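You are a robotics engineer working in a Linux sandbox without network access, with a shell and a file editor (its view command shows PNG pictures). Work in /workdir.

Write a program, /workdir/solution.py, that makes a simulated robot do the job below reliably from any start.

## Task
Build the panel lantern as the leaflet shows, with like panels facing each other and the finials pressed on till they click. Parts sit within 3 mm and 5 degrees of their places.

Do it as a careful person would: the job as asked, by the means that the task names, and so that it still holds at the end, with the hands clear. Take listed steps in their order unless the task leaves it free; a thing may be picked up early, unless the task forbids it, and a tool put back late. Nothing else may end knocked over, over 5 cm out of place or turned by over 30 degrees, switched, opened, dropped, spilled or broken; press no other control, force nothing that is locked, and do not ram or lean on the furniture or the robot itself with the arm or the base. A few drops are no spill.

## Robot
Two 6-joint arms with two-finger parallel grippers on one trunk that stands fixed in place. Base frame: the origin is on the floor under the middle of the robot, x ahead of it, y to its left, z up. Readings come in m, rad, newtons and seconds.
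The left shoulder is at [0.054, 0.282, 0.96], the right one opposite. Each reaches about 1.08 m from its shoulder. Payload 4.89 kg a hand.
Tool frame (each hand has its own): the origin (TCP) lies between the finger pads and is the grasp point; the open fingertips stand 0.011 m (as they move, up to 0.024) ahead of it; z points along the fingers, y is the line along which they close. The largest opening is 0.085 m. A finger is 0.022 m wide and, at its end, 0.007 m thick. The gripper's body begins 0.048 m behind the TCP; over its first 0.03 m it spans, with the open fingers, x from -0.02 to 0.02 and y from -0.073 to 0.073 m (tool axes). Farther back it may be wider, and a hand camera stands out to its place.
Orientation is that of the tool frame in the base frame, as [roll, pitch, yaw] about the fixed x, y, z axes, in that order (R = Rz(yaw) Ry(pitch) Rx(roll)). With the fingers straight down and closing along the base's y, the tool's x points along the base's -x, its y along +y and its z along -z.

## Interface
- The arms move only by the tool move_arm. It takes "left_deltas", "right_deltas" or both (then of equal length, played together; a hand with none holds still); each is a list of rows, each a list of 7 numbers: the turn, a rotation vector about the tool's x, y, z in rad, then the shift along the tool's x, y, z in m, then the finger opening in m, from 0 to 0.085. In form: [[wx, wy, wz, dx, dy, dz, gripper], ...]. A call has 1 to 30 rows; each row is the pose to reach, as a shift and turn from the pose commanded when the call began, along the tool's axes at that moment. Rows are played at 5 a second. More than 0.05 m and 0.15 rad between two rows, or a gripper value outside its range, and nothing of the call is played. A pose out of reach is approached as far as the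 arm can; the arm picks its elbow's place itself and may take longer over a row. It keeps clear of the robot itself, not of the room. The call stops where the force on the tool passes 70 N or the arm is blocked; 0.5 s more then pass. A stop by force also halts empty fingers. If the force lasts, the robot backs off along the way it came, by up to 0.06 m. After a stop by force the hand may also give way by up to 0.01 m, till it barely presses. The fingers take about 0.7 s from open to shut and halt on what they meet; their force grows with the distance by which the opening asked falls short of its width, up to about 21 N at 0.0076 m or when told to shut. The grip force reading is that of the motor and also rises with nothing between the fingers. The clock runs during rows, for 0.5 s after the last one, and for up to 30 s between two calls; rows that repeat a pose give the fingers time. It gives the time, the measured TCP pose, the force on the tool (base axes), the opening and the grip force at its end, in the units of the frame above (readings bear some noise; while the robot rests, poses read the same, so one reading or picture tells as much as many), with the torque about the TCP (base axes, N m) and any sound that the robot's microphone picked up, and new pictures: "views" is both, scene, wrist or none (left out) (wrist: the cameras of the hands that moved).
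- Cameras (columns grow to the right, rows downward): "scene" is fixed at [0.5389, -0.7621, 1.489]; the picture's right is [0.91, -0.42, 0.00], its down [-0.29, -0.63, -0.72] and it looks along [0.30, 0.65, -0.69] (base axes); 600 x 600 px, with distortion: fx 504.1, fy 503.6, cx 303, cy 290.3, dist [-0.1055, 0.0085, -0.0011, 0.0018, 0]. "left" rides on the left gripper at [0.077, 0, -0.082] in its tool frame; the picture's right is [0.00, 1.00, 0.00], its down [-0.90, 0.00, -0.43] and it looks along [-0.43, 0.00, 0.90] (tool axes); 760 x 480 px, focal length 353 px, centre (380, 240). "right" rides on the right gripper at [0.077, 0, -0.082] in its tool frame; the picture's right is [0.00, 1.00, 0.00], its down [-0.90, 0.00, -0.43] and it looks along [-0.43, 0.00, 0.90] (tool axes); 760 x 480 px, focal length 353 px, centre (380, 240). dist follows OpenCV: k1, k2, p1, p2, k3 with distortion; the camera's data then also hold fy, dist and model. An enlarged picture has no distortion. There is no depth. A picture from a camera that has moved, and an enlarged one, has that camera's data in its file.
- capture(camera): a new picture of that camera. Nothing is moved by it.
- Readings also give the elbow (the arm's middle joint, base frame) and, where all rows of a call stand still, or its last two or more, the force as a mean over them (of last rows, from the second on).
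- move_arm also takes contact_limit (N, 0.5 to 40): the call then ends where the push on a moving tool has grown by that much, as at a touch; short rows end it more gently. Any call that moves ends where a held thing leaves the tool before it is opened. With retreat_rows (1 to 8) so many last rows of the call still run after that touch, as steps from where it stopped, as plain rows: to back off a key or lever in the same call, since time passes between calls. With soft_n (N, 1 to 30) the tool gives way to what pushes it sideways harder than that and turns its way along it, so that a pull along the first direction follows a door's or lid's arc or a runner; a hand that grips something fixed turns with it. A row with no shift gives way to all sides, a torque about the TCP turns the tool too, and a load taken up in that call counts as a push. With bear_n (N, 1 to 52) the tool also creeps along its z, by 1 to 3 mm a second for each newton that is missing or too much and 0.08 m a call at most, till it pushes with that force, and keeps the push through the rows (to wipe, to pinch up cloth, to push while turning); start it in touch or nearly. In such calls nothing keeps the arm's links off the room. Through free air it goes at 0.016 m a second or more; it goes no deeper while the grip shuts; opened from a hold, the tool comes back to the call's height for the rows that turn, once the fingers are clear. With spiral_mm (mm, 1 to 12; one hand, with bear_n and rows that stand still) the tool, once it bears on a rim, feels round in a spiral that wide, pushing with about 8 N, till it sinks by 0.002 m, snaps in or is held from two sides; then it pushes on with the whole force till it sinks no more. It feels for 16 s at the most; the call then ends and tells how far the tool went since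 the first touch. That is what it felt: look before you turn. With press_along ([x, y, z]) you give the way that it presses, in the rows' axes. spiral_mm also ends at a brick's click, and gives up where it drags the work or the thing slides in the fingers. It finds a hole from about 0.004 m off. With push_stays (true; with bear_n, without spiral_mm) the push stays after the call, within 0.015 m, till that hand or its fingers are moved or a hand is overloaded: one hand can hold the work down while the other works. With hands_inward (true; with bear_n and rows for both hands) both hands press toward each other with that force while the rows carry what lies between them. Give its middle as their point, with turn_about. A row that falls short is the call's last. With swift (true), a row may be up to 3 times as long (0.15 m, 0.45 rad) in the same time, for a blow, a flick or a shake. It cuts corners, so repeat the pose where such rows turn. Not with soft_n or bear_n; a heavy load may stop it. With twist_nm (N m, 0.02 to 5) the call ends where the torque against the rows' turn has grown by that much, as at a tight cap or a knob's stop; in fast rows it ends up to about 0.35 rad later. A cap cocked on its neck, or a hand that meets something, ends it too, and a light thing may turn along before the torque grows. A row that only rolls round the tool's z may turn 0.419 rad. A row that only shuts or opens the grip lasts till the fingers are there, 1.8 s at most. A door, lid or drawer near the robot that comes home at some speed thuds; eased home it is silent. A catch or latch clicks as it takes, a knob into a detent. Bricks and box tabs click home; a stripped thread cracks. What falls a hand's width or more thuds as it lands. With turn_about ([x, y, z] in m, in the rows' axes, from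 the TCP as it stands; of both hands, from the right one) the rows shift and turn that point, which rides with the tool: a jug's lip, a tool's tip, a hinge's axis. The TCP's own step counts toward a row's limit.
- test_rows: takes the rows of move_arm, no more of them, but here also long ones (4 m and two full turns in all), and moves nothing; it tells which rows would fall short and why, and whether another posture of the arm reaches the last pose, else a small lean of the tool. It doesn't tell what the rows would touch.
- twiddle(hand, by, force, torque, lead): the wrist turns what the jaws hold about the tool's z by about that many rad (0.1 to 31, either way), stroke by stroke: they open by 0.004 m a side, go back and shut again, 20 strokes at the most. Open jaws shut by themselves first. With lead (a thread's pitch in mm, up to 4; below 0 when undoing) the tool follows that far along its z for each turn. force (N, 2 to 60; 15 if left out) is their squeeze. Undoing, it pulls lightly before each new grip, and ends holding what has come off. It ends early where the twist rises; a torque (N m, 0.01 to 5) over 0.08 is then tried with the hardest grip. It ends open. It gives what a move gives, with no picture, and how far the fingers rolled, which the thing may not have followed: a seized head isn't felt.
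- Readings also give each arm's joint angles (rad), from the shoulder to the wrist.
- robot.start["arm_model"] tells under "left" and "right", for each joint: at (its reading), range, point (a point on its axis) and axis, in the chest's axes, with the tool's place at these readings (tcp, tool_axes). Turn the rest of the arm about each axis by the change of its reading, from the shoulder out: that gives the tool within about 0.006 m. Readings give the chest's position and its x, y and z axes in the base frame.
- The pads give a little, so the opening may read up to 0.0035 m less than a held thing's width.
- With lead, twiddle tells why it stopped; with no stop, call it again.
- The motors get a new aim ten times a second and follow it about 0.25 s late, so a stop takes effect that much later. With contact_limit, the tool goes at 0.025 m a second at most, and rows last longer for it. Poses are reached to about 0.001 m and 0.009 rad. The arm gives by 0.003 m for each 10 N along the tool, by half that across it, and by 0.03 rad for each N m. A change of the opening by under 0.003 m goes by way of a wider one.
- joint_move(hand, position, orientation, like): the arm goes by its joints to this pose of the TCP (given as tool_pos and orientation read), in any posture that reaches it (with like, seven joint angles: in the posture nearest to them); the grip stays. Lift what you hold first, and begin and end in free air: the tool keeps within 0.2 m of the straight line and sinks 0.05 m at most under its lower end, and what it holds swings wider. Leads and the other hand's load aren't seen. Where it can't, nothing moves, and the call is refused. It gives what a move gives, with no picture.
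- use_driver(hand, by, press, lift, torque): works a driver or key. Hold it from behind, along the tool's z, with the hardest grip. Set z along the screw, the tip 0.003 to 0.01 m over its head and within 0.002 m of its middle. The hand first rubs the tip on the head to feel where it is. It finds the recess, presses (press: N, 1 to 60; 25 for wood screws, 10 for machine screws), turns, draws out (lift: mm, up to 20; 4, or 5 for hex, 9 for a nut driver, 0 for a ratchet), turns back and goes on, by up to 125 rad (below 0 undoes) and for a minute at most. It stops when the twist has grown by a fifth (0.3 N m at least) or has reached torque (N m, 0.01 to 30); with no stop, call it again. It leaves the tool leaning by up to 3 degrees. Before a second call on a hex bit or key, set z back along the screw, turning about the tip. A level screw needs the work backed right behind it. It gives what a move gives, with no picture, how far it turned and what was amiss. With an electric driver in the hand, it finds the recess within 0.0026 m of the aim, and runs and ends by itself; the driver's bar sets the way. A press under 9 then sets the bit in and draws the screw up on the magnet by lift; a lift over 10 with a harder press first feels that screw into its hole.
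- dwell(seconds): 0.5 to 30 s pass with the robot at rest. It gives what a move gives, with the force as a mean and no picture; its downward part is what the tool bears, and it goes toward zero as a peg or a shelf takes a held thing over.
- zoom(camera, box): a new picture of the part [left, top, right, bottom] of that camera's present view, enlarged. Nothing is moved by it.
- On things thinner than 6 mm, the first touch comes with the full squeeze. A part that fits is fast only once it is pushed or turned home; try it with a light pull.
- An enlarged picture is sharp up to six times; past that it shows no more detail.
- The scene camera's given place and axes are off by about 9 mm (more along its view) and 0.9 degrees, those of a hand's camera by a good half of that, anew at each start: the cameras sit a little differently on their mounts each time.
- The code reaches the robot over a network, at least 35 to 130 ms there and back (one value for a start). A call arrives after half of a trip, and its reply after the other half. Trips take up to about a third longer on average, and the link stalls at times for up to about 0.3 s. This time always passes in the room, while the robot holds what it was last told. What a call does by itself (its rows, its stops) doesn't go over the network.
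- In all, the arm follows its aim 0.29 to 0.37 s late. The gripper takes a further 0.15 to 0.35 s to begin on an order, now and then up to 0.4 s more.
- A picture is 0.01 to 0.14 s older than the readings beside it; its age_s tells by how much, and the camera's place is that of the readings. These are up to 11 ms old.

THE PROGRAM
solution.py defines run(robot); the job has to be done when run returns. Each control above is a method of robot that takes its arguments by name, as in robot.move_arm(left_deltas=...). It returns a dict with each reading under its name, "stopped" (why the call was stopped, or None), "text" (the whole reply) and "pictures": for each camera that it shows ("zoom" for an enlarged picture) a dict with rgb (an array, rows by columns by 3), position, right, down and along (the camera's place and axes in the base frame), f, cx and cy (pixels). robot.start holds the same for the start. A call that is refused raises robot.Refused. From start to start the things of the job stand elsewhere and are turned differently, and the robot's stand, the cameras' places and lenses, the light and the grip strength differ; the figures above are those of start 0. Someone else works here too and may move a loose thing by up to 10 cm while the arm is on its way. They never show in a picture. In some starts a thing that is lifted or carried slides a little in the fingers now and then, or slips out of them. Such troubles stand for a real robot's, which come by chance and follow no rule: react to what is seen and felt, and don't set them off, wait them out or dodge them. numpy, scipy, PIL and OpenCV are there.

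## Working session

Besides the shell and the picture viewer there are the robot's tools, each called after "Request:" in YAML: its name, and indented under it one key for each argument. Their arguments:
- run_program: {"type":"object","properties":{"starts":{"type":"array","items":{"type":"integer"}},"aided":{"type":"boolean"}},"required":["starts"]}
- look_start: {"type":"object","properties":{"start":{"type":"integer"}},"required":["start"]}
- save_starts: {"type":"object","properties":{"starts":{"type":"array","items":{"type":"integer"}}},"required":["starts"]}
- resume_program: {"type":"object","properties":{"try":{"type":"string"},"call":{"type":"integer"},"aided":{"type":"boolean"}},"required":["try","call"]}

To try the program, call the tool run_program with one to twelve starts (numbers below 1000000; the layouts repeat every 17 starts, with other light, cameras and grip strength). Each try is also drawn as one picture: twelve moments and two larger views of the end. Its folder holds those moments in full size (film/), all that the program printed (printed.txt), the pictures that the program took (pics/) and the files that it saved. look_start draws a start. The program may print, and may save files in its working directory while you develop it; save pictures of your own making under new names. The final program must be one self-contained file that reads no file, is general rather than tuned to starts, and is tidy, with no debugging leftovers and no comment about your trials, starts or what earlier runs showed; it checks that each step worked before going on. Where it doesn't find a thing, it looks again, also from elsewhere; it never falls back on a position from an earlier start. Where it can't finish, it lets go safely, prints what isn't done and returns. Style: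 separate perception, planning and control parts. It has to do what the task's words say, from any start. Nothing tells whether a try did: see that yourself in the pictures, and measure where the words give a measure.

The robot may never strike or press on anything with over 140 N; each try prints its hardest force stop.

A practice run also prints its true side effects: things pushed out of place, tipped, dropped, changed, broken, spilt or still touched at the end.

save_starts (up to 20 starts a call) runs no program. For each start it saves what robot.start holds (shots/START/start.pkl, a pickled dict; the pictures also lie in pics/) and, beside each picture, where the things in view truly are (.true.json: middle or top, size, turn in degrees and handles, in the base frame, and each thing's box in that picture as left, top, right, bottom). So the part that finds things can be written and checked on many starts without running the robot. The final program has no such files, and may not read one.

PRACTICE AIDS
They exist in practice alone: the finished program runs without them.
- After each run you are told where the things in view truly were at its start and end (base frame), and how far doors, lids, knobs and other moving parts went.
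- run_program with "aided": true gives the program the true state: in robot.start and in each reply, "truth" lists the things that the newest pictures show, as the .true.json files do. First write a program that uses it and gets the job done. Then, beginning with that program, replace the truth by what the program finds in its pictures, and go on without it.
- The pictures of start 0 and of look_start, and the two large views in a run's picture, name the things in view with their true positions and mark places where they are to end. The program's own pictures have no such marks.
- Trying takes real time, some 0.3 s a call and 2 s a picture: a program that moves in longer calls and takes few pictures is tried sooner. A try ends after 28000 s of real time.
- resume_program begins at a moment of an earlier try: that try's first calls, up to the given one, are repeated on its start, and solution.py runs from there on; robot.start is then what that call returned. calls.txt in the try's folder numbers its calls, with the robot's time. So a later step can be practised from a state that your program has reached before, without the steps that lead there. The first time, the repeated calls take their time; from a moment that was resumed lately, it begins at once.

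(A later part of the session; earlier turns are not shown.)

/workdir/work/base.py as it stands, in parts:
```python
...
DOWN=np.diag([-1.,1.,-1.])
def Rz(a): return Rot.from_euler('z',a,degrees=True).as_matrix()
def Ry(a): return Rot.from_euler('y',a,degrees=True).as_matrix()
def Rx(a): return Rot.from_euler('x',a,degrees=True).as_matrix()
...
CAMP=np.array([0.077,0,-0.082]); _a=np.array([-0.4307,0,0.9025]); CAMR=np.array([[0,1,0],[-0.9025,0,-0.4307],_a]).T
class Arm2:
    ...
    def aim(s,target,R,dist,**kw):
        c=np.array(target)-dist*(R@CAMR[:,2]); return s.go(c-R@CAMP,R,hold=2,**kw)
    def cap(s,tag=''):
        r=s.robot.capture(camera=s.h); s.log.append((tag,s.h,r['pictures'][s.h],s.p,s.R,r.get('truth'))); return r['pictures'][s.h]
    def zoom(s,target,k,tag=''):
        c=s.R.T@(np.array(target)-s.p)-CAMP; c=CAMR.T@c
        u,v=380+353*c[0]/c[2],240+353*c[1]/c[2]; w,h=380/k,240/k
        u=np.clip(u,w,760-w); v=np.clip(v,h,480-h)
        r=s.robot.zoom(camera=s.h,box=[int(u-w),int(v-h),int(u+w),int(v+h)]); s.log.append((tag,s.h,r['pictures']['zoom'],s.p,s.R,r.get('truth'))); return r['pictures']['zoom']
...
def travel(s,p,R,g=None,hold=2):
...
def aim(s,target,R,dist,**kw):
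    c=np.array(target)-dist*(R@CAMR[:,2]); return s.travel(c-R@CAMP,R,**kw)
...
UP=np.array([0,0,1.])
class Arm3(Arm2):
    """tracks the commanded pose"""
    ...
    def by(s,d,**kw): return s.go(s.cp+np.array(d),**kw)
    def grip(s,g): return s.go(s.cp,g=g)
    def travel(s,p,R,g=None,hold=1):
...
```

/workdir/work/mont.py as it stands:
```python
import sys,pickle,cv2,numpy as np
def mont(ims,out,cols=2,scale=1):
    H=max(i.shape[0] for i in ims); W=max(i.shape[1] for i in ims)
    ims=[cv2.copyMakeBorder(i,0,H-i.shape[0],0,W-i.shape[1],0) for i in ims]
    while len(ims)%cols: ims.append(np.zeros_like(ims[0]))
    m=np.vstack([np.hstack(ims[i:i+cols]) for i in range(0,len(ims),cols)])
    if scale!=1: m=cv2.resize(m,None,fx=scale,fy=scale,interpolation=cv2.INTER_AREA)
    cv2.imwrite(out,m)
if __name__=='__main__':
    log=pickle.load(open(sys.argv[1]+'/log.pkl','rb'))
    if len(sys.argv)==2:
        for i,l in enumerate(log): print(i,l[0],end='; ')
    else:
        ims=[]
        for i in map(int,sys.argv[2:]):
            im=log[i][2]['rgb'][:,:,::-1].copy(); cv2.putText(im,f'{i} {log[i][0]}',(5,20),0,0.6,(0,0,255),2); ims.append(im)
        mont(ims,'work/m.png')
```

View /workdir/work/m.png

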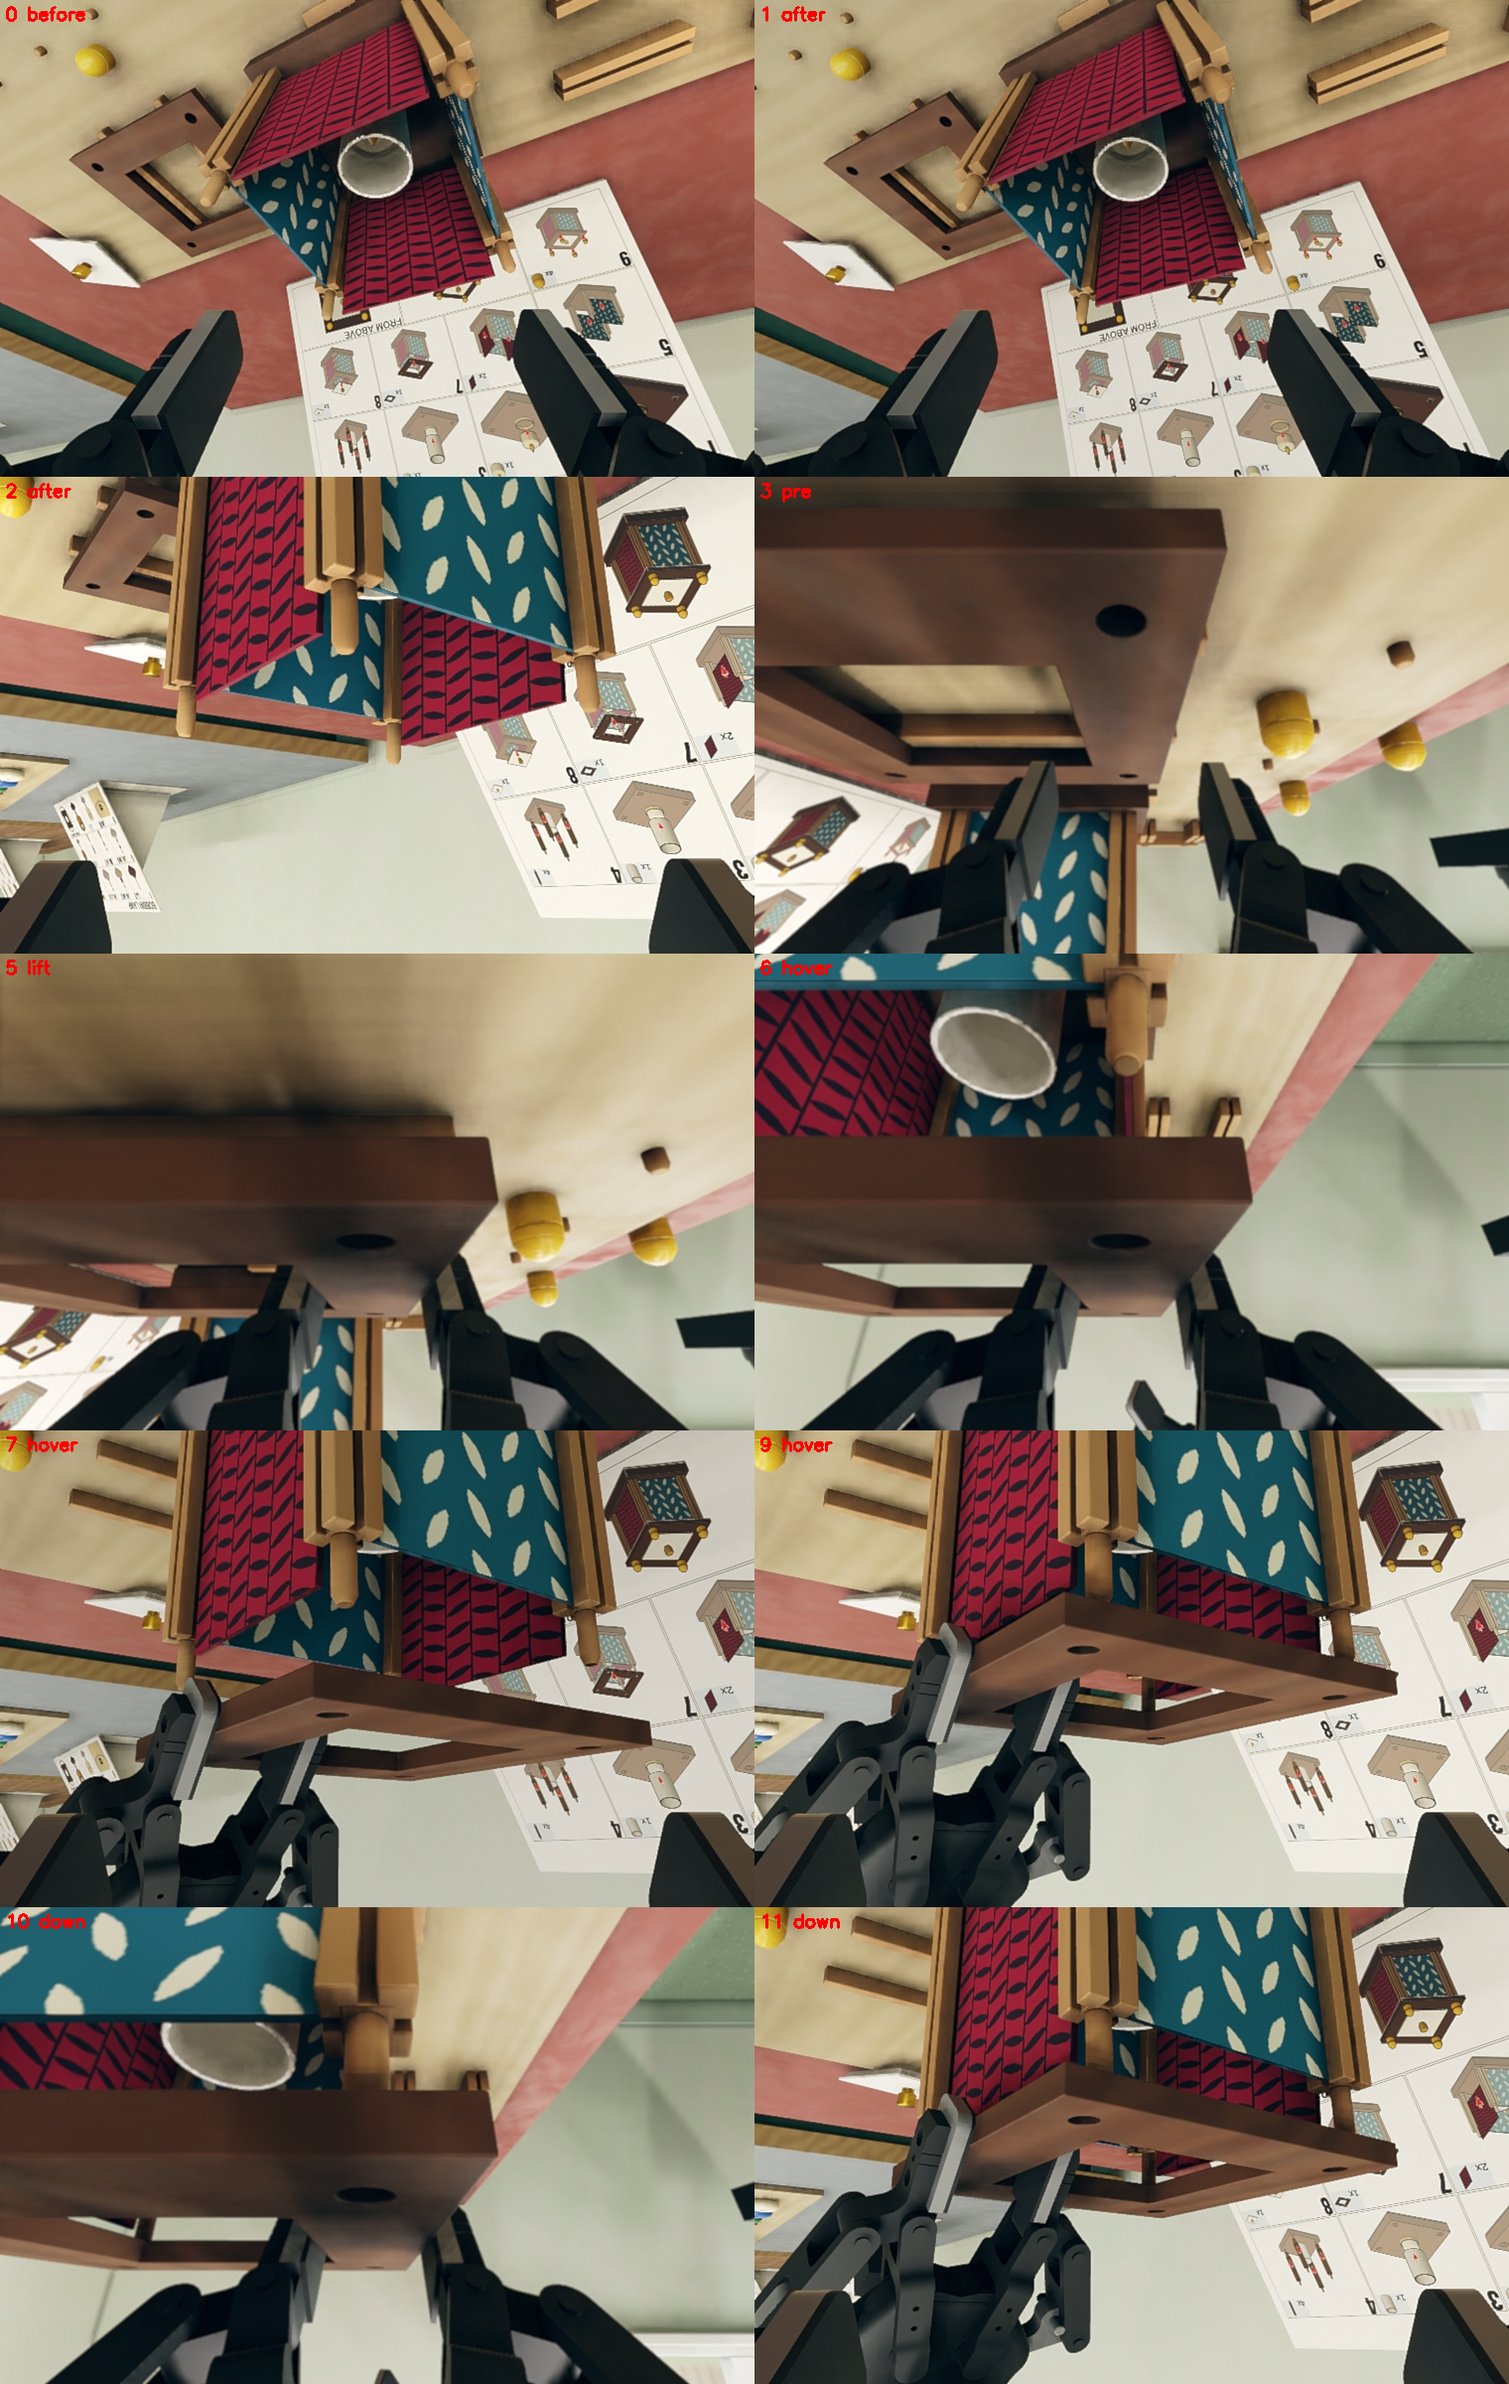

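```bash
cd /workdir && cat > work/e12.py <<'E'
def run(robot):
    log=[]
    L=Arm3(robot,'left',log); R=Arm3(robot,'right',log)
    np.set_printoptions(suppress=True)
    try: go(robot,L,R)
    finally: pickle.dump(log,open('log.pkl','wb'))
B=np.array([0.9185,0,0.778])
def go(robot,L,R):
    L.aim(B+0.14*UP,Rz(-55)@Ry(-50)@DOWN,0.3,g=0.085); L.zoom(B+0.14*UP,2,'before')
    K=np.array([0.914,-0.2,0.774]); T=Rx(40)@Rz(90)@DOWN
    g=K+[-0.0585,0,-0.004]-0.008*T[:,2]
    R.travel(g+0.25*UP,T,g=0.05); R.by(-0.22*UP); R.go(g,step=0.005,contact_limit=3); R.grip(0)
    top=R.R.T@(K-R.p)
    R.by(0.02*UP,step=0.005); R.by(0.16*UP)
    R.go(B+0.175*UP-T@top,T)
    R.go(B+0.156*UP-R.R@top,step=0.01); L.zoom(B+0.14*UP,2,'hover')
    R.go(B+0.128*UP-R.R@top,step=0.002,contact_limit=4); L.zoom(B+0.14*UP,2,'down')
    R.grip(0.05); R.by(0.06*UP); L.zoom(B+0.14*UP,2,'released')
    # diffuser
    D=np.array([0.953,-0.425,0.763]); O=Rx(11)@Rz(-20)
    R.aim(D+0.2*UP,Ry(-30)@DOWN,0.15,g=0.06)
    R.aim(D,Rz(-15)@Ry(-55)@DOWN,0.2); R.zoom(D,2,'diff')
    G=Ry(-35)@DOWN; T=O@G; k=D+0.007*O[:,2]; g=k+O@np.array([-0.004,0,0.017])
    R.travel(g+0.05*O[:,2],T,g=0.04); R.cap('pre'); R.go(g,step=0.005,contact_limit=3); R.grip(0); R.cap('grip')
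    kk=R.R.T@(k-R.p); kk[1]=0
    R.by(0.03*UP,step=0.01); R.by([-0.05,0,0.2]); R.go(B+0.2*UP-G@kk,G); L.zoom(B+0.17*UP,2,'diffh'); R.cap('diffh')
    R.go(B+0.16*UP-R.R@kk); R.go(B+0.135*UP-R.R@kk,step=0.002,contact_limit=3); L.zoom(B+0.14*UP,2,'diffdown'); R.grip(0.04); R.by(0.05*UP); L.zoom(B+0.14*UP,2,'diffdone')
    for F,s in (([0.792,-0.182,0.752],(1,-1)),([0.701,-0.124,0.74],(-1,-1))):
        T=Ry(-45)@DOWN; F=np.array(F); g=F+[-0.008,0,0.026]
        R.travel(g+0.22*UP,T,g=0.04); R.by(-0.19*UP); R.cap('fin'); R.go(g,step=0.005,contact_limit=3); R.grip(0); R.cap('fingrip')
        b=R.R.T@(F-R.p); b[1]=0
        R.by(0.2*UP); P=B+[0.058*s[0],0.058*s[1],0.13]
        R.go(P+0.03*UP-R.R@b); R.go(P+0.014*UP-R.R@b,step=0.01); R.cap('finh')
        R.go(P-0.001*UP-R.R@b,step=0.0015,contact_limit=3); L.zoom(P,4,'fin3')
        R.go(P-0.004*UP-R.R@b,step=0.0015,contact_limit=10); print(R.last['text'][-300:])
        R.go(P-0.008*UP-R.R@b,step=0.0015,contact_limit=25); L.zoom(P,4,'fin25')
        R.grip(0.04); R.by(0.05*UP); L.zoom(P,4,'findone')
E
cat work/base.py work/e12.py > solution.py
```

```text
(no output)
```

Request:
resume_program:
  try: "008_start11"
  call: 147
  aided: true

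```text
start 11: the program ran to its end; ended at 335 s after 71 calls; force stops 0; side effects: none; picture: runs/012_start11/film.png
truly, at the start (base frame, m): battery candle middle [0.728, 0.165, 0.773], turned 179.0 degrees; opal chimney middle [0.783, -0.402, 0.789], turned 144.0 degrees; grooved post middle [0.769, 0.3, 0.835], turned -90.0 degrees; grooved post middle [0.834, 0.3, 0.835], turned -90.0 degrees; grooved post middle [0.899, 0.3, 0.835], turned -90.0 degrees; grooved post middle [0.964, 0.3, 0.835], turned -90.0 degrees; fabric panel middle [0.9, 0.19, 0.811], turned -90.0 degrees; fabric panel middle [0.768, 0.19, 0.811], turned -90.0 degrees; fabric panel middle [0.965, 0.19, 0.811], turned -90.0 degrees; fabric panel middle [0.835, 0.19, 0.811], turned -90.0 degrees; crown frame middle [0.914, -0.2, 0.769], turned -90.0 degrees; opal diffuser middle [0.953, -0.425, 0.763], turned -20.0 degrees; finial middle [0.687, -0.198, 0.752], turned 103.0 degrees; finial middle [0.792, -0.182, 0.764], turned -22.0 degrees; finial middle [0.701, -0.124, 0.752], turned 104.0 degrees; finial middle [0.729, -0.041, 0.764], turned -91.0 degrees
truly, at the end (base frame, m): opal chimney middle [0.92, 0.0, 0.815], turned 143.0 degrees; grooved post middle [0.977, -0.058, 0.839], turned -90.0 degrees; grooved post middle [0.977, 0.058, 0.839], turned -90.0 degrees; grooved post middle [0.861, -0.058, 0.839], turned -90.0 degrees; grooved post middle [0.861, 0.058, 0.839], turned -90.0 degrees; fabric panel middle [0.918, -0.058, 0.837], turned 0.0 degrees; fabric panel middle [0.769, 0.19, 0.811], turned -90.0 degrees; fabric panel middle [0.919, 0.058, 0.837], turned 0.0 degrees; fabric panel middle [0.834, 0.19, 0.811], turned -90.0 degrees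; crown frame middle [0.918, -0.001, 0.903], turned -90.0 degrees; opal diffuser middle [0.918, 0.0, 0.919], turned 0.0 degrees; finial middle [0.977, -0.058, 0.921], turned -22.0 degrees; finial middle [0.861, -0.058, 0.921], turned 103.0 degrees; lantern base middle [0.919, 0.0, 0.769], turned -90.0 degrees; lantern board middle [0.869, 0.0, 0.757], turned -90.0 degrees; lantern leaflet middle [1.203, -0.019, 0.873], turned -88.0 degrees
0.0002, -0.0001, 0.96]
chest axes: [[1.0, 0.0, 0.0002], [0.0, 1.0, 0.0], [-0.0002, 0.0, 1.0]]
308.4 r [ 0.9687 -0.0581  0.926 ] e [0.4 0.1 7.5] [ 0.24 -0.57  0.07] F [0.0, -0.8, 12.0] T [-0.03, -0.1, -0.03] w 0.0199 sl 0.075  
311.1 r [ 0.9687 -0.0581  0.926 ] e [0.3 0.1 7.5] [ 0.2  -0.63  0.03] F [-0.4, -0.3, 0.2] T [-0.02, -0.02, 0.03] w 0.0399 sl 0.075  
  resync
312.2 r [ 0.969  -0.058   0.9835] e [ 0.8  0.  -8.4] [-0.16  0.52  0.02] F [0.1, 0.0, -0.5] T [-0.01, 0.0, -0.02] w 0.0399 sl 0.069  
  resync
315.0 r [ 0.693 -0.124  0.986] e [-0.4 -0.5  2.3] [-0.06  0.14  0.03] F [-0.5, 0.6, 0.4] T [0.0, -0.01, -0.03] w 0.0399 sl 0.340  
  resync
316.8 r [ 0.6926 -0.1245  0.7983] e [-0.3  1.3  0. ] [0. 0. 0.] F [-1.0, 0.4, -0.4] T [-0.02, -0.01, -0.02] w 0.0399 sl 0.354  
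319.1 r [ 0.693 -0.124  0.766] e [ 0.6  0.3 -0.3] [0. 0. 0.] F [-0.9, -1.2, 0.4] T [-0.03, 0.0, -0.02] w 0.0399 sl 0.348  
320.6 r [ 0.6932 -0.1239  0.7659] e [ 0.2  0.5 -1. ] [0.04 0.   0.04] F [-0.3, -0.1, 0.5] T [0.0, -0.05, -0.01] w 0.0194 sl 0.348  
322.5 r [ 0.6932 -0.1239  0.9659] e [-0.4  0.3 -1.5] [-0.    0.06 -0.  ] F [-0.1, -0.4, 0.0] T [0.04, 0.0, 0.02] w 0.0194 sl 0.344  
324.3 r [ 0.8529 -0.058   0.9629] e [-0.4 -0.  -0.3] [ 0.   -0.06 -0.  ] F [-0.3, 0.5, -0.6] T [0.02, 0.02, 0.06] w 0.0194 sl 0.174  
325.5 r [ 0.8529 -0.058   0.9469] e [0.1 0.2 0.2] [ 0.   -0.06 -0.  ] F [-0.2, 0.4, -0.4] T [-0.01, -0.01, -0.01] w 0.0194 sl 0.176  
329.1 r [ 0.8529 -0.058   0.9329] e [ 0.3 -0.2 -0. ] [ 0.   -0.11  0.11] F [1.2, 0.3, 1.5] T [-0.03, -0.06, 0.01] w 0.0194 sl 0.178 stopped in row 11 (right hand): the force on the tool change ['heard: snap']
330.6 r [ 0.8529 -0.058   0.9289] e [ 0.1 -0.2  4. ] [ 0.   -0.23  0.  ] F [-0.2, 0.2, 7.2] T [-0.03, 0.0, 0.01] w 0.0194 sl 0.179  
t_grasp_force: 20.2
right_joint angles: [0.34, 0.812, 0.0, 1.349, 2.918, 1.81, 0.243]
right_elbow: [0.3484, -0.3095, 1.257]
right joints allow a turn about the tool's z of: [2.793, -3.316]
chest position: [-0.0002, -0.0001, 0.96]
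chest axes: [[1.0, 0.0, 0.0002], [0.0, 1.0, 0.0], [-0.0002, 0.0, 1.0]]
332.0 r [ 0.8528 -0.058   0.9249] e [ 0.1 -0.   7.8] [ 0.13 -0.63  0.06] F [0.3, -1.0, 13.0] T [0.02, -0.09, 0.0] w 0.0194 sl 0.179  
334.0 r [ 0.8528 -0.058   0.9249] e [ 0.1 -0.   7.8] [ 0.13 -0.63  0.06] F [0.1, -0.8, -0.3] T [-0.01, 0.01, 0.0] w 0.0395 sl 0.179  
  resync
335.2 r [ 0.8529 -0.058   0.9827] e [ 0.5  0.5 -7.5] [-0.21  0.52 -0.03] F [0.1, 0.0, -0.2] T [-0.01, 0.06, -0.04] w 0.0401 sl 0.172  
  resync
```

```bash
cd /workdir && grep -v -e '^right' -e '^chest' runs/012_start11/printed.txt | sed -e 's/stopped in row/STOP/; s/(right hand): the force on the tool change//' | cut -c1-170 | sed -n '4,11p;14,38p'; python3 work/mont.py runs/012_start11; python3 work/mont.py runs/012_start11 2 4 5 6 7 10 11 12 13 14
```

```text
246.8 r [ 0.8553 -0.2047  0.806 ] e [ 1.   1.4 -0.1] [-0.06  0.12  0.21] F [-0.7, -0.2, 0.3] T [0.03, -0.02, 0.02] w 0.0501 sl 0.129  
248.8 r [ 0.8555 -0.2051  0.7761] e [-0.1  0.6  0.5] [-0.06  0.12  0.1 ] F [0.3, 0.4, -0.5] T [0.0, 0.0, -0.03] w 0.0501 sl 0.130  
250.4 r [ 0.8555 -0.205   0.7762] e [-0.1  0.3  0.7] [-0.06  0.03  0.14] F [1.7, -0.1, 0.8] T [-0.01, -0.09, -0.03] w 0.0331 sl 0.130  
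252.2 r [ 0.8555 -0.205   0.7962] e [-0.2  0.8 -0.7] [-0.06  0.21  0.06] F [0.5, -0.1, -0.8] T [-0.05, 0.03, 0.02] w 0.0331 sl 0.129  
254.0 r [ 0.8554 -0.2048  0.9561] e [ 0.7 -0.2 -0.5] [-0.06  0.21  0.17] F [0.3, 0.5, -0.6] T [-0.02, 0.07, 0.02] w 0.0331 sl 0.104  
256.0 r [ 0.8599 -0.0045  0.9558] e [-0.4 -0.1  0.3] [-0.01 -0.07  0.1 ] F [-0.1, 0.9, -1.0] T [-0.03, 0.09, -0.02] w 0.0331 sl 0.067  
257.2 r [ 0.8599 -0.0046  0.9367] e [-0.3  0.   0.3] [0.11 0.03 0.24] F [-0.5, -0.8, -1.6] T [0.0, 0.07, 0.0] w 0.0331 sl 0.071  
260.9 r [ 0.8599 -0.0048  0.9088] e [-0.3 -0.4  2.1] [-0.01 -0.07  0.16] F [0.0, 0.3, 2.1] T [-0.05, 0.05, 0.03] w 0.0331 sl 0.076  
267.5 r [ 0.937  -0.425   1.0154] e [ 0.5 -0.2 -1.9] [ 0.18 -0.19  0.42] F [0.7, 0.0, 0.0] T [0.01, 0.01, 0.01] w 0.0604 sl 0.125  
269.7 r [ 0.87   -0.4028  0.812 ] e [-0.3 -0.1 -0.7] [ 0.08  0.09 -0.14] F [-0.7, 0.4, 0.3] T [0.02, 0.03, -0.02] w 0.0604 sl 0.260  
271.6 r [ 0.9492 -0.4378  0.8359] e [ 0.6 -0.  -0.8] [-0.14 -0.02 -0.15] F [-0.1, 0.1, -1.2] T [-0.05, 0.0, 0.01] w 0.0404 sl 0.154  
274.6 r [ 0.9492 -0.4282  0.7868] e [-0.   0.  -0.8] [-0.11 -0.01 -0.12] F [0.5, 0.2, 0.2] T [0.0, 0.01, 0.05] w 0.0404 sl 0.154  
276.2 r [ 0.9492 -0.4282  0.7867] e [-0.  -0.2 -0.6] [-0.11 -0.01 -0.12] F [0.8, -0.3, -0.1] T [-0.01, 0.01, -0.01] w 0.0181 sl 0.154  
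278.0 r [ 0.9492 -0.4282  0.8167] e [ 0.7  0.  -0.9] [-0.11 -0.01 -0.12] F [-0.7, 0.1, -0.2] T [0.0, 0.0, -0.01] w 0.0181 sl 0.154  
280.0 r [ 0.8993 -0.4282  1.0166] e [-0.3 -0.7 -1. ] [-0.11 -0.01 -0.12] F [-0.1, 0.6, -0.6] T [0.01, 0.02, 0.0] w 0.0181 sl 0.171  
283.0 r [0.9146 0.     0.9943] e [ 0.   0.3 -0.9] [ 0.26  0.11 -0.02] F [0.8, 0.7, -0.8] T [0.0, 0.04, -0.03] w 0.0181 sl 0.060  
284.2 r [ 0.9146 -0.0001  0.9543] e [-0.2  2.1  0.4] [0.22 0.09 0.22] F [0.3, -0.3, -1.7] T [0.0, 0.01, -0.03] w 0.0181 sl 0.069  
286.6 r [0.9146 0.     0.9441] e [-0.2  0.3 -0. ] [0.22 0.15 0.1 ] F [0.3, -0.1, -0.4] T [-0.01, 0.0, 0.01] w 0.0181 sl 0.071 STOP 8 d 
288.3 r [0.9146 0.     0.9441] e [-0.1  0.4  0.4] [0.22 0.15 0.15] F [0.3, 0.4, 0.4] T [0.0, 0.0, -0.01] w 0.0395 sl 0.071  
289.5 r [0.9146 0.     0.9941] e [-0.1  0.8 -0.2] [0.22 0.15 0.15] F [0.4, -0.2, 0.0] T [0.03, 0.01, 0.02] w 0.0395 sl 0.061  
291.9 r [ 0.784 -0.182  0.998] e [-0.1 -1.5  0.9] [ 0.15  0.14 -0.06] F [0.2, 0.1, 0.0] T [-0.02, -0.01, -0.01] w 0.0395 sl 0.283  
293.7 r [ 0.784  -0.1821  0.8084] e [1.1 0.1 1.3] [0.21 0.   0.03] F [0.3, 0.4, 0.5] T [-0.01, -0.02, 0.03] w 0.0395 sl 0.299  
296.0 r [ 0.784 -0.182  0.778] e [ 0.4 -0.3  0.1] [0.21 0.06 0.03] F [0.5, 0.1, -0.2] T [-0.01, 0.02, -0.02] w 0.0395 sl 0.295  
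297.4 r [ 0.784 -0.182  0.778] e [ 0.4 -0.3 -0. ] [0.21 0.06 0.03] F [-0.5, -0.4, 0.5] T [-0.03, 0.0, -0.01] w 0.0199 sl 0.295  
299.4 r [ 0.784 -0.182  0.978] e [-0.4 -1.   0.5] [0.21 0.06 0.03] F [0.5, -0.6, 0.2] T [-0.01, -0.03, 0.02] w 0.0199 sl 0.288  
301.4 r [ 0.9689 -0.0581  0.964 ] e [-0.2  0.7 -1.2] [0.12 0.06 0.01] F [-0.3, 0.7, 0.9] T [-0.04, -0.04, 0.01] w 0.0199 sl 0.071  
302.6 r [ 0.9689 -0.0581  0.948 ] e [ 0.4 -0.1 -0.5] [0.21 0.06 0.03] F [0.6, -0.3, -0.7] T [-0.01, -0.02, 0.01] w 0.0199 sl 0.073  
305.5 r [ 0.9689 -0.0581  0.933 ] e [0.  0.2 1.7] [ 0.21 -0.11  0.03] F [0.0, -1.2, 3.0] T [0.01, -0.02, 0.04] w 0.0199 sl 0.075  ['heard: snap']
307.1 r [ 0.9688 -0.0581  0.93  ] e [0.5 0.2 3.8] [ 0.25 -0.28  0.07] F [-0.5, 0.1, 7.2] T [-0.02, -0.06, -0.03] w 0.0199 sl 0.075  
grasp_force: 20.1
308.4 r [ 0.9687 -0.0581  0.926 ] e [0.4 0.1 7.5] [ 0.24 -0.57  0.07] F [0.0, -0.8, 12.0] T [-0.03, -0.1, -0.03] w 0.0199 sl 0.075  
311.1 r [ 0.9687 -0.0581  0.926 ] e [0.3 0.1 7.5] [ 0.2  -0.63  0.03] F [-0.4, -0.3, 0.2] T [-0.02, -0.02, 0.03] w 0.0399 sl 0.075  
  resync
0 before; 1 hover; 2 down; 3 released; 4 diff; 5 pre; 6 grip; 7 diffh; 8 diffh; 9 diffdown; 10 diffdone; 11 fin; 12 fingrip; 13 finh; 14 fin3; 15 fin25; 16 findone; 17 fin; 18 fingrip; 19 finh; 20 fin3; 21 fin25; 22 findone; 
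```

View /workdir/work/m.png

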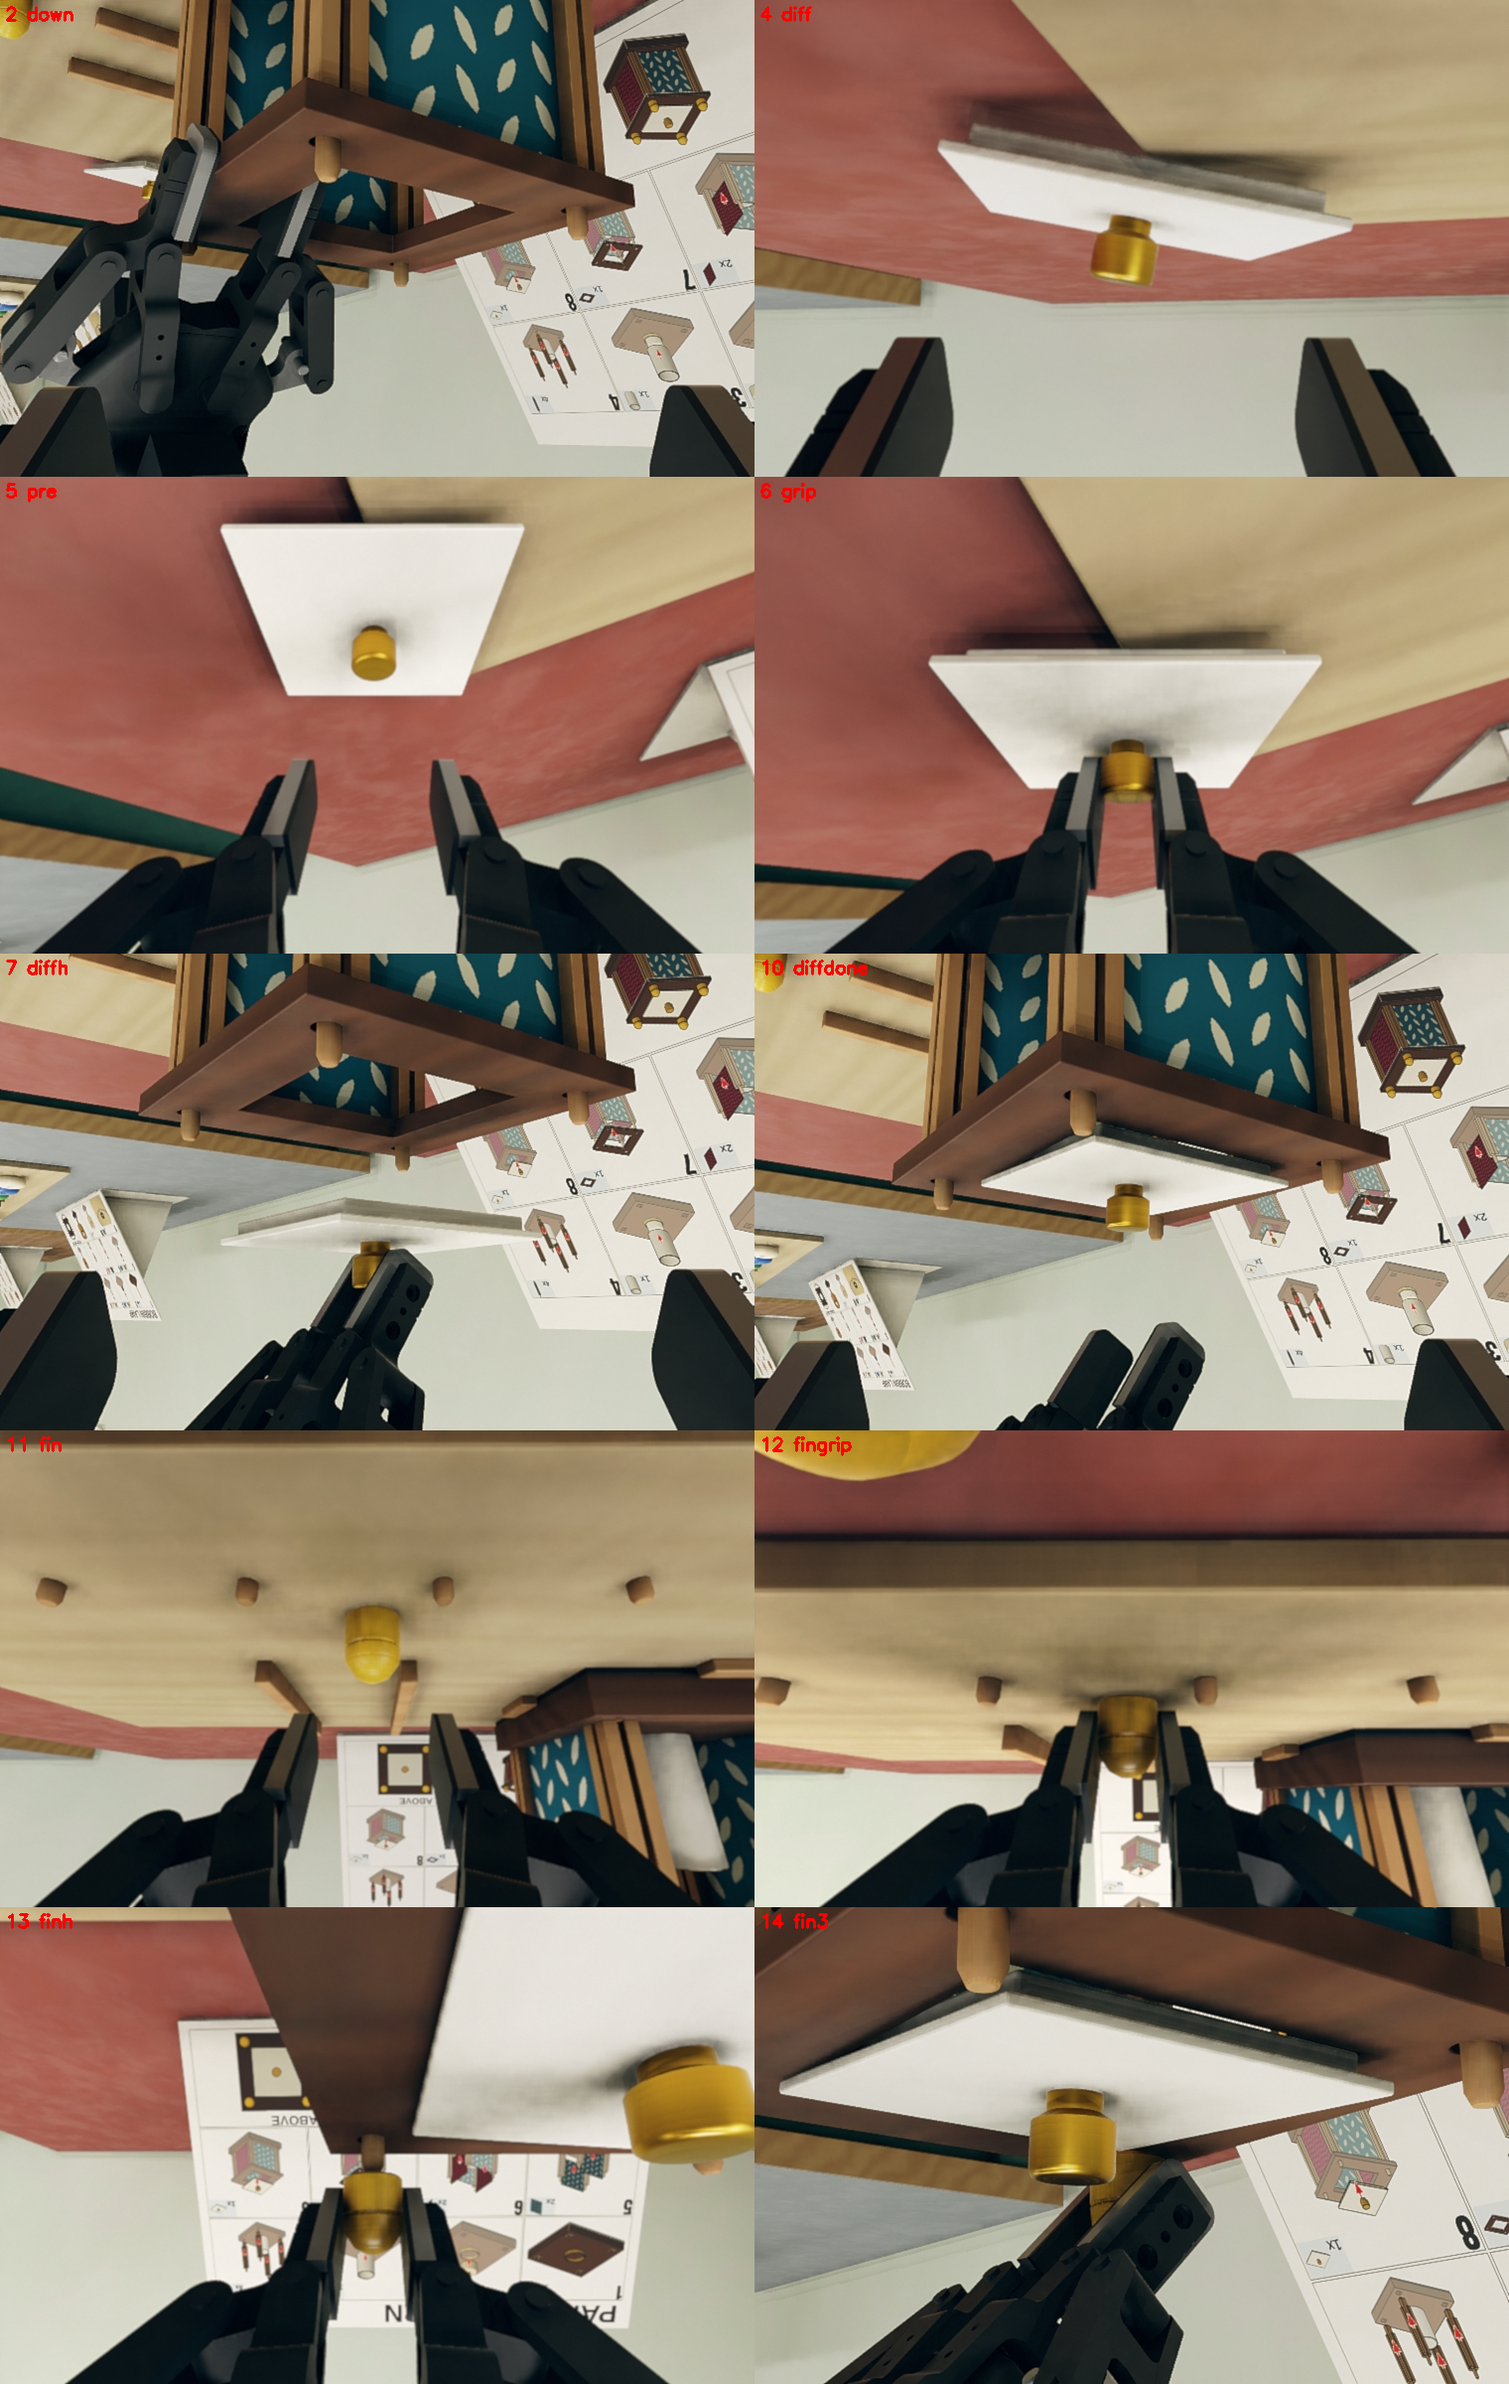

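```bash
cd /workdir && python3 - <<'E'
import pickle,numpy as np,json,glob
np.set_printoptions(suppress=True,precision=3,linewidth=200)
for s in range(17):
    st=pickle.load(open(f'shots/{s}/start.pkl','rb'))
    p=st['pictures']
    print(s,[(h,round(p[h]['f'],1),p[h]['cx'],p[h]['cy'],'dist' in p[h],p[h]['rgb'].shape[:2]) for h in('left','right')],st['left_tool_pos'],st['right_tool_pos'],st['left_orientation'][2])
print({k:v for k,v in p['left'].items() if k!='rgb'}); print(list(st))
for s in range(17):
    th={}
    for f in glob.glob(f'shots/{s}/**/*.true.json',recursive=True):
        for t in json.load(open(f)): th[(t['name'],tuple(t['centre']))]=t
    c=[t for t in th.values() if 'crown' in t['name']][0]['centre']; B=np.array([c[0]+0.005,c[1]+0.2])
    print(s,'B',B,' '.join('%s(%d,%d,%d%s)'%(t['name'].split()[-1][:3],*np.round((np.array(t['centre'][:2])-B)*1000),t['centre'][2]*1000-740,',t%d'%t['tilt'] if t['tilt'] else '') for t in th.values() if t['name'].split()[-1] in('candle','chimney','diffuser','finial')))
E
```

```text
0 [('left', 353.0, 380.0, 240.0, False, (480, 760)), ('right', 353.0, 380.0, 240.0, False, (480, 760))] [0.6527, 0.2582, 1.0234] [0.5926, -0.2843, 1.0062] 3.141
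1 [('left', 353.0, 380.0, 240.0, False, (480, 760)), ('right', 353.0, 380.0, 240.0, False, (480, 760))] [0.6403, 0.2867, 1.0285] [0.5956, -0.264, 1.0375] 3.142
2 [('left', 353.0, 380.0, 240.0, False, (480, 760)), ('right', 353.0, 380.0, 240.0, False, (480, 760))] [0.6618, 0.3275, 1.0511] [0.5232, -0.2, 1.0799] 3.141
3 [('left', 353.0, 380.0, 240.0, False, (480, 760)), ('right', 353.0, 380.0, 240.0, False, (480, 760))] [0.5032, 0.2472, 1.0402] [0.5593, -0.1989, 0.9992] 3.141
4 [('left', 353.0, 380.0, 240.0, False, (480, 760)), ('right', 353.0, 380.0, 240.0, False, (480, 760))] [0.5457, 0.1278, 1.0845] [0.6221, -0.3279, 1.0501] -3.141
5 [('left', 353.0, 380.0, 240.0, False, (480, 760)), ('right', 353.0, 380.0, 240.0, False, (480, 760))] [0.6349, 0.3722, 1.0028] [0.5836, -0.1995, 1.0151] -3.141
6 [('left', 353.0, 380.0, 240.0, False, (480, 760)), ('right', 353.0, 380.0, 240.0, False, (480, 760))] [0.5722, 0.1639, 1.0812] [0.5696, -0.2963, 1.0841] 3.142
7 [('left', 353.0, 380.0, 240.0, False, (480, 760)), ('right', 353.0, 380.0, 240.0, False, (480, 760))] [0.5852, 0.3214, 1.0303] [0.5465, -0.1242, 1.0547] 3.141
8 [('left', 353.0, 380.0, 240.0, False, (480, 760)), ('right', 353.0, 380.0, 240.0, False, (480, 760))] [0.5008, 0.389, 1.0915] [0.6349, -0.104, 1.0305] 3.141
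9 [('left', 353.0, 380.0, 240.0, False, (480, 760)), ('right', 353.0, 380.0, 240.0, False, (480, 760))] [0.6497, 0.2796, 1.0856] [0.5245, -0.1982, 1.0056] 3.141
10 [('left', 353.0, 380.0, 240.0, False, (480, 760)), ('right', 353.0, 380.0, 240.0, False, (480, 760))] [0.5469, 0.2904, 1.0804] [0.6219, -0.1968, 1.1044] -3.141
11 [('left', 353.0, 380.0, 240.0, False, (480, 760)), ('right', 353.0, 380.0, 240.0, False, (480, 760))] [0.5413, 0.3559, 0.9953] [0.6322, -0.1318, 1.0102] -3.141
12 [('left', 353.0, 380.0, 240.0, False, (480, 760)), ('right', 353.0, 380.0, 240.0, False, (480, 760))] [0.5318, 0.2742, 1.0529] [0.6042, -0.2389, 1.007] -3.142
13 [('left', 353.0, 380.0, 240.0, False, (480, 760)), ('right', 353.0, 380.0, 240.0, False, (480, 760))] [0.6112, 0.2695, 1.0175] [0.5242, -0.1981, 1.0972] 3.141
14 [('left', 353.0, 380.0, 240.0, False, (480, 760)), ('right', 353.0, 380.0, 240.0, False, (480, 760))] [0.392, 0.6232, 1.0482] [0.5595, -0.2032, 1.0343] 3.142
15 [('left', 353.0, 380.0, 240.0, False, (480, 760)), ('right', 353.0, 380.0, 240.0, False, (480, 760))] [0.5313, 0.4042, 1.0256] [0.558, -0.0534, 1.0551] -3.141
16 [('left', 353.0, 380.0, 240.0, False, (480, 760)), ('right', 353.0, 380.0, 240.0, False, (480, 760))] [0.3643, 0.6566, 1.0229] [0.5457, -0.128, 1.0643] 3.142
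{'position': array([0.287, 0.656, 1.103]), 'right': array([-0.   ,  1.   ,  0.001]), 'down': array([ 0.903, -0.   ,  0.43 ]), 'along': array([ 0.43 ,  0.001, -0.903]), 'f': 353.0, 'cx': 380.0, 'cy': 240.0, 'age_s': 0.032}
['stopped', 'text', 't', 'left_tool_pos', 'left_orientation', 'left_wrist_force', 'left_ft_torque', 'left_gripper_width', 'left_grasp_force', 'left_joint angles', 'left_elbow', 'right_tool_pos', 'right_orientation', 'right_wrist_force', 'right_ft_torque', 'right_gripper_width', 'right_grasp_force', 'right_joint angles', 'right_elbow', 'chest position', 'chest axes', 'pictures', 'arm_model']Traceback (most recent call last):
  File "<stdin>", line 11, in <module>
TypeError: string indices must be integers, not 'str'
```

```bash
cd /workdir && cat > work/layouts.py <<'E'
import json,glob,numpy as np
def layout(s):
    th={}
    for f in glob.glob(f'/workdir/shots/{s%17}/**/*.true.json',recursive=True):
        for t in json.load(open(f))['things']: th[(t['name'],tuple(t['centre']))]=t
    c=[t for t in th.values() if 'crown' in t['name']][0]['centre']
    return np.array([c[0]+0.005,c[1]+0.2,0.778]),[t for t in th.values() if t['name'].split()[-1] in('candle','chimney','diffuser','finial')]
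if __name__=='__main__':
  for s in range(17):
    B,th=layout(s)
    print(s,'B',np.round(B[:2],3),' '.join('%s(%d,%d,%d%s)'%(t['name'].split()[-1][:3],*np.round((np.array(t['centre'][:2])-B[:2])*1000),round(t['centre'][2]*1000-740),',t%d'%t['tilt'] if t['tilt'] else '') for t in sorted(th,key=lambda t:t['name'])))
E
python3 work/layouts.py
```

```text
0 B [0.919 0.   ] can(-214,177,27,t25) fin(-191,-346,24) fin(-153,-36,24) fin(-78,-338,24) fin(-9,-319,24) chi(-212,-474,25,t90) dif(-24,-451,20,t7)
1 B [0.869 0.   ] can(-214,-78,27,t25) fin(-108,50,24) fin(-131,-255,24) fin(-143,67,24) fin(150,-271,10,t89) chi(-187,-307,49) dif(-124,-403,25)
2 B [0.869 0.   ] can(-136,83,33) fin(-223,233,12) fin(-228,10,12) fin(-241,-377,12) fin(-99,-362,24) chi(-231,-428,25,t90) dif(53,-368,25)
3 B [0.869 0.05 ] can(-221,64,21) fin(-184,-4,24) fin(-185,-56,24) fin(-181,-338,24) fin(-136,-312,24) chi(-223,-230,37) dif(22,-370,25)
4 B [ 0.869 -0.1  ] can(-232,-329,21) fin(-160,-48,24) fin(-137,-317,24) fin(-151,77,24) fin(-189,-107,24) chi(-120,-436,37) dif(27,-352,25)
5 B [0.869 0.1  ] can(-191,-279,33) fin(-54,136,24) fin(-218,-397,12) fin(-220,-157,12) fin(-65,-425,12) chi(-44,-364,49) dif(63,-380,25)
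6 B [0.869 0.   ] can(-211,-192,28,t30) fin(-213,-339,12) fin(-161,108,24) fin(-139,38,24) fin(-193,-437,12) chi(-143,-88,49) dif(-18,-400,25)
7 B [0.869 0.   ] can(-227,234,21) fin(138,-107,12) fin(-231,-82,12) fin(-151,27,24) fin(-223,-31,12) chi(-145,-141,49) dif(25,-446,21,t8)
8 B [0.869 0.1  ] can(-168,87,33) fin(107,-57,12) fin(-127,-85,24) fin(8,-303,24) fin(-15,-406,24) chi(-190,-103,49) dif(-142,-382,25)
9 B [ 0.869 -0.1  ] can(-229,296,21) fin(-216,-67,10,t89) fin(-104,-442,12) fin(-141,56,24) fin(-137,-22,24) chi(-134,-105,49) dif(68,-414,25,t12)
10 B [0.869 0.   ] can(-190,-248,33) fin(-245,39,12) fin(-125,-282,24) fin(-166,-107,24) fin(87,-313,24) chi(-226,-184,43,t15) dif(-5,-444,21,t8)
11 B [0.919 0.   ] can(-191,165,33) fin(-232,-198,12) fin(-127,-182,24) fin(-218,-124,12) fin(-190,-41,24) chi(-136,-402,49) dif(34,-425,23,t11)
12 B [0.869 0.   ] can(-231,30,21) fin(-136,-142,24) fin(-56,130,24) fin(-228,-70,12) fin(-214,-292,10,t87) chi(-223,-436,26,t90) dif(9,-406,25)
13 B [ 0.869 -0.05 ] can(-223,-2,21) fin(-60,112,24) fin(-169,-402,24) fin(-142,-448,12) fin(-106,-82,24) chi(-181,-334,49) dif(-2,-442,21,t8)
14 B [0.869 0.05 ] can(-127,-236,33) fin(-152,-405,24) fin(-113,-100,24) fin(-206,-91,12) fin(119,-224,12) chi(-194,-349,49) dif(-38,-362,25)
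15 B [0.869 0.05 ] can(-146,93,33) fin(-20,114,24) fin(53,-351,24) fin(-117,-337,24) fin(-176,-76,24) chi(-159,-485,26,t90) dif(-37,-423,23,t12)
16 B [0.869 0.1  ] can(-216,-221,27,t23) fin(-228,-157,12) fin(-127,16,24) fin(-189,42,24) fin(-211,-303,12) chi(-50,-442,42,t15) dif(-166,-395,25)
```

```bash
cd /workdir && cat > work/e13.py <<'E'
def run(robot):
    log=[]
    L=Arm3(robot,'left',log); R=Arm3(robot,'right',log)
    np.set_printoptions(suppress=True)
    import io,contextlib
    try:
        with contextlib.redirect_stdout(io.StringIO()): go(robot,L,R,log)
    finally: pickle.dump(log,open('log.pkl','wb'))
def go(robot,L,R,log):
    T=Ry(8)@DOWN
    L.travel(np.array([0.68,0.22,1.17])-T@CAMP,T,g=0.085); R.travel(np.array([0.68,-0.33,1.17])-T@CAMP,T,g=0.085); L.cap('over'); R.cap('over')
    things={(t['name'],round(t['centre'][0],2),round(t['centre'][1],2)):t for l in log for t in l[5]}
    c=[t for t in things.values() if 'crown' in t['name']][0]['centre']; B=np.array([c[0]+0.005,c[1]+0.2,0.778])
    for A,s,O in ((R,-1,L),(L,1,R)):
        O.travel([0.5,-s*0.5,1.1],DOWN)
        for yaw,tilt,d in ((-10,0,0.3),(35,22,0.27),(-30,30,0.4),(-75,8,0.29)):
            try: A.aim(B+[0,-0.04,0],Rz(s*yaw)@Ry(-tilt)@DOWN,d); A.cap('cal')
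            except RuntimeError: pass
        for t in things.values():
            p=np.array(t['centre'])
            if t['name'].split()[-1] in('candle','chimney','diffuser','finial') and (p[1]>-0.05)==(s>0):
                for yaw,tilt in ((-35,12),(30,15)):
                    try: A.aim(p,Rz(s*yaw)@Ry(-tilt)@DOWN,0.31); A.zoom(p,2.5,t['name'])
                    except RuntimeError: pass
E
cat work/base.py work/e13.py > solution.py
```

```text
(no output)
```

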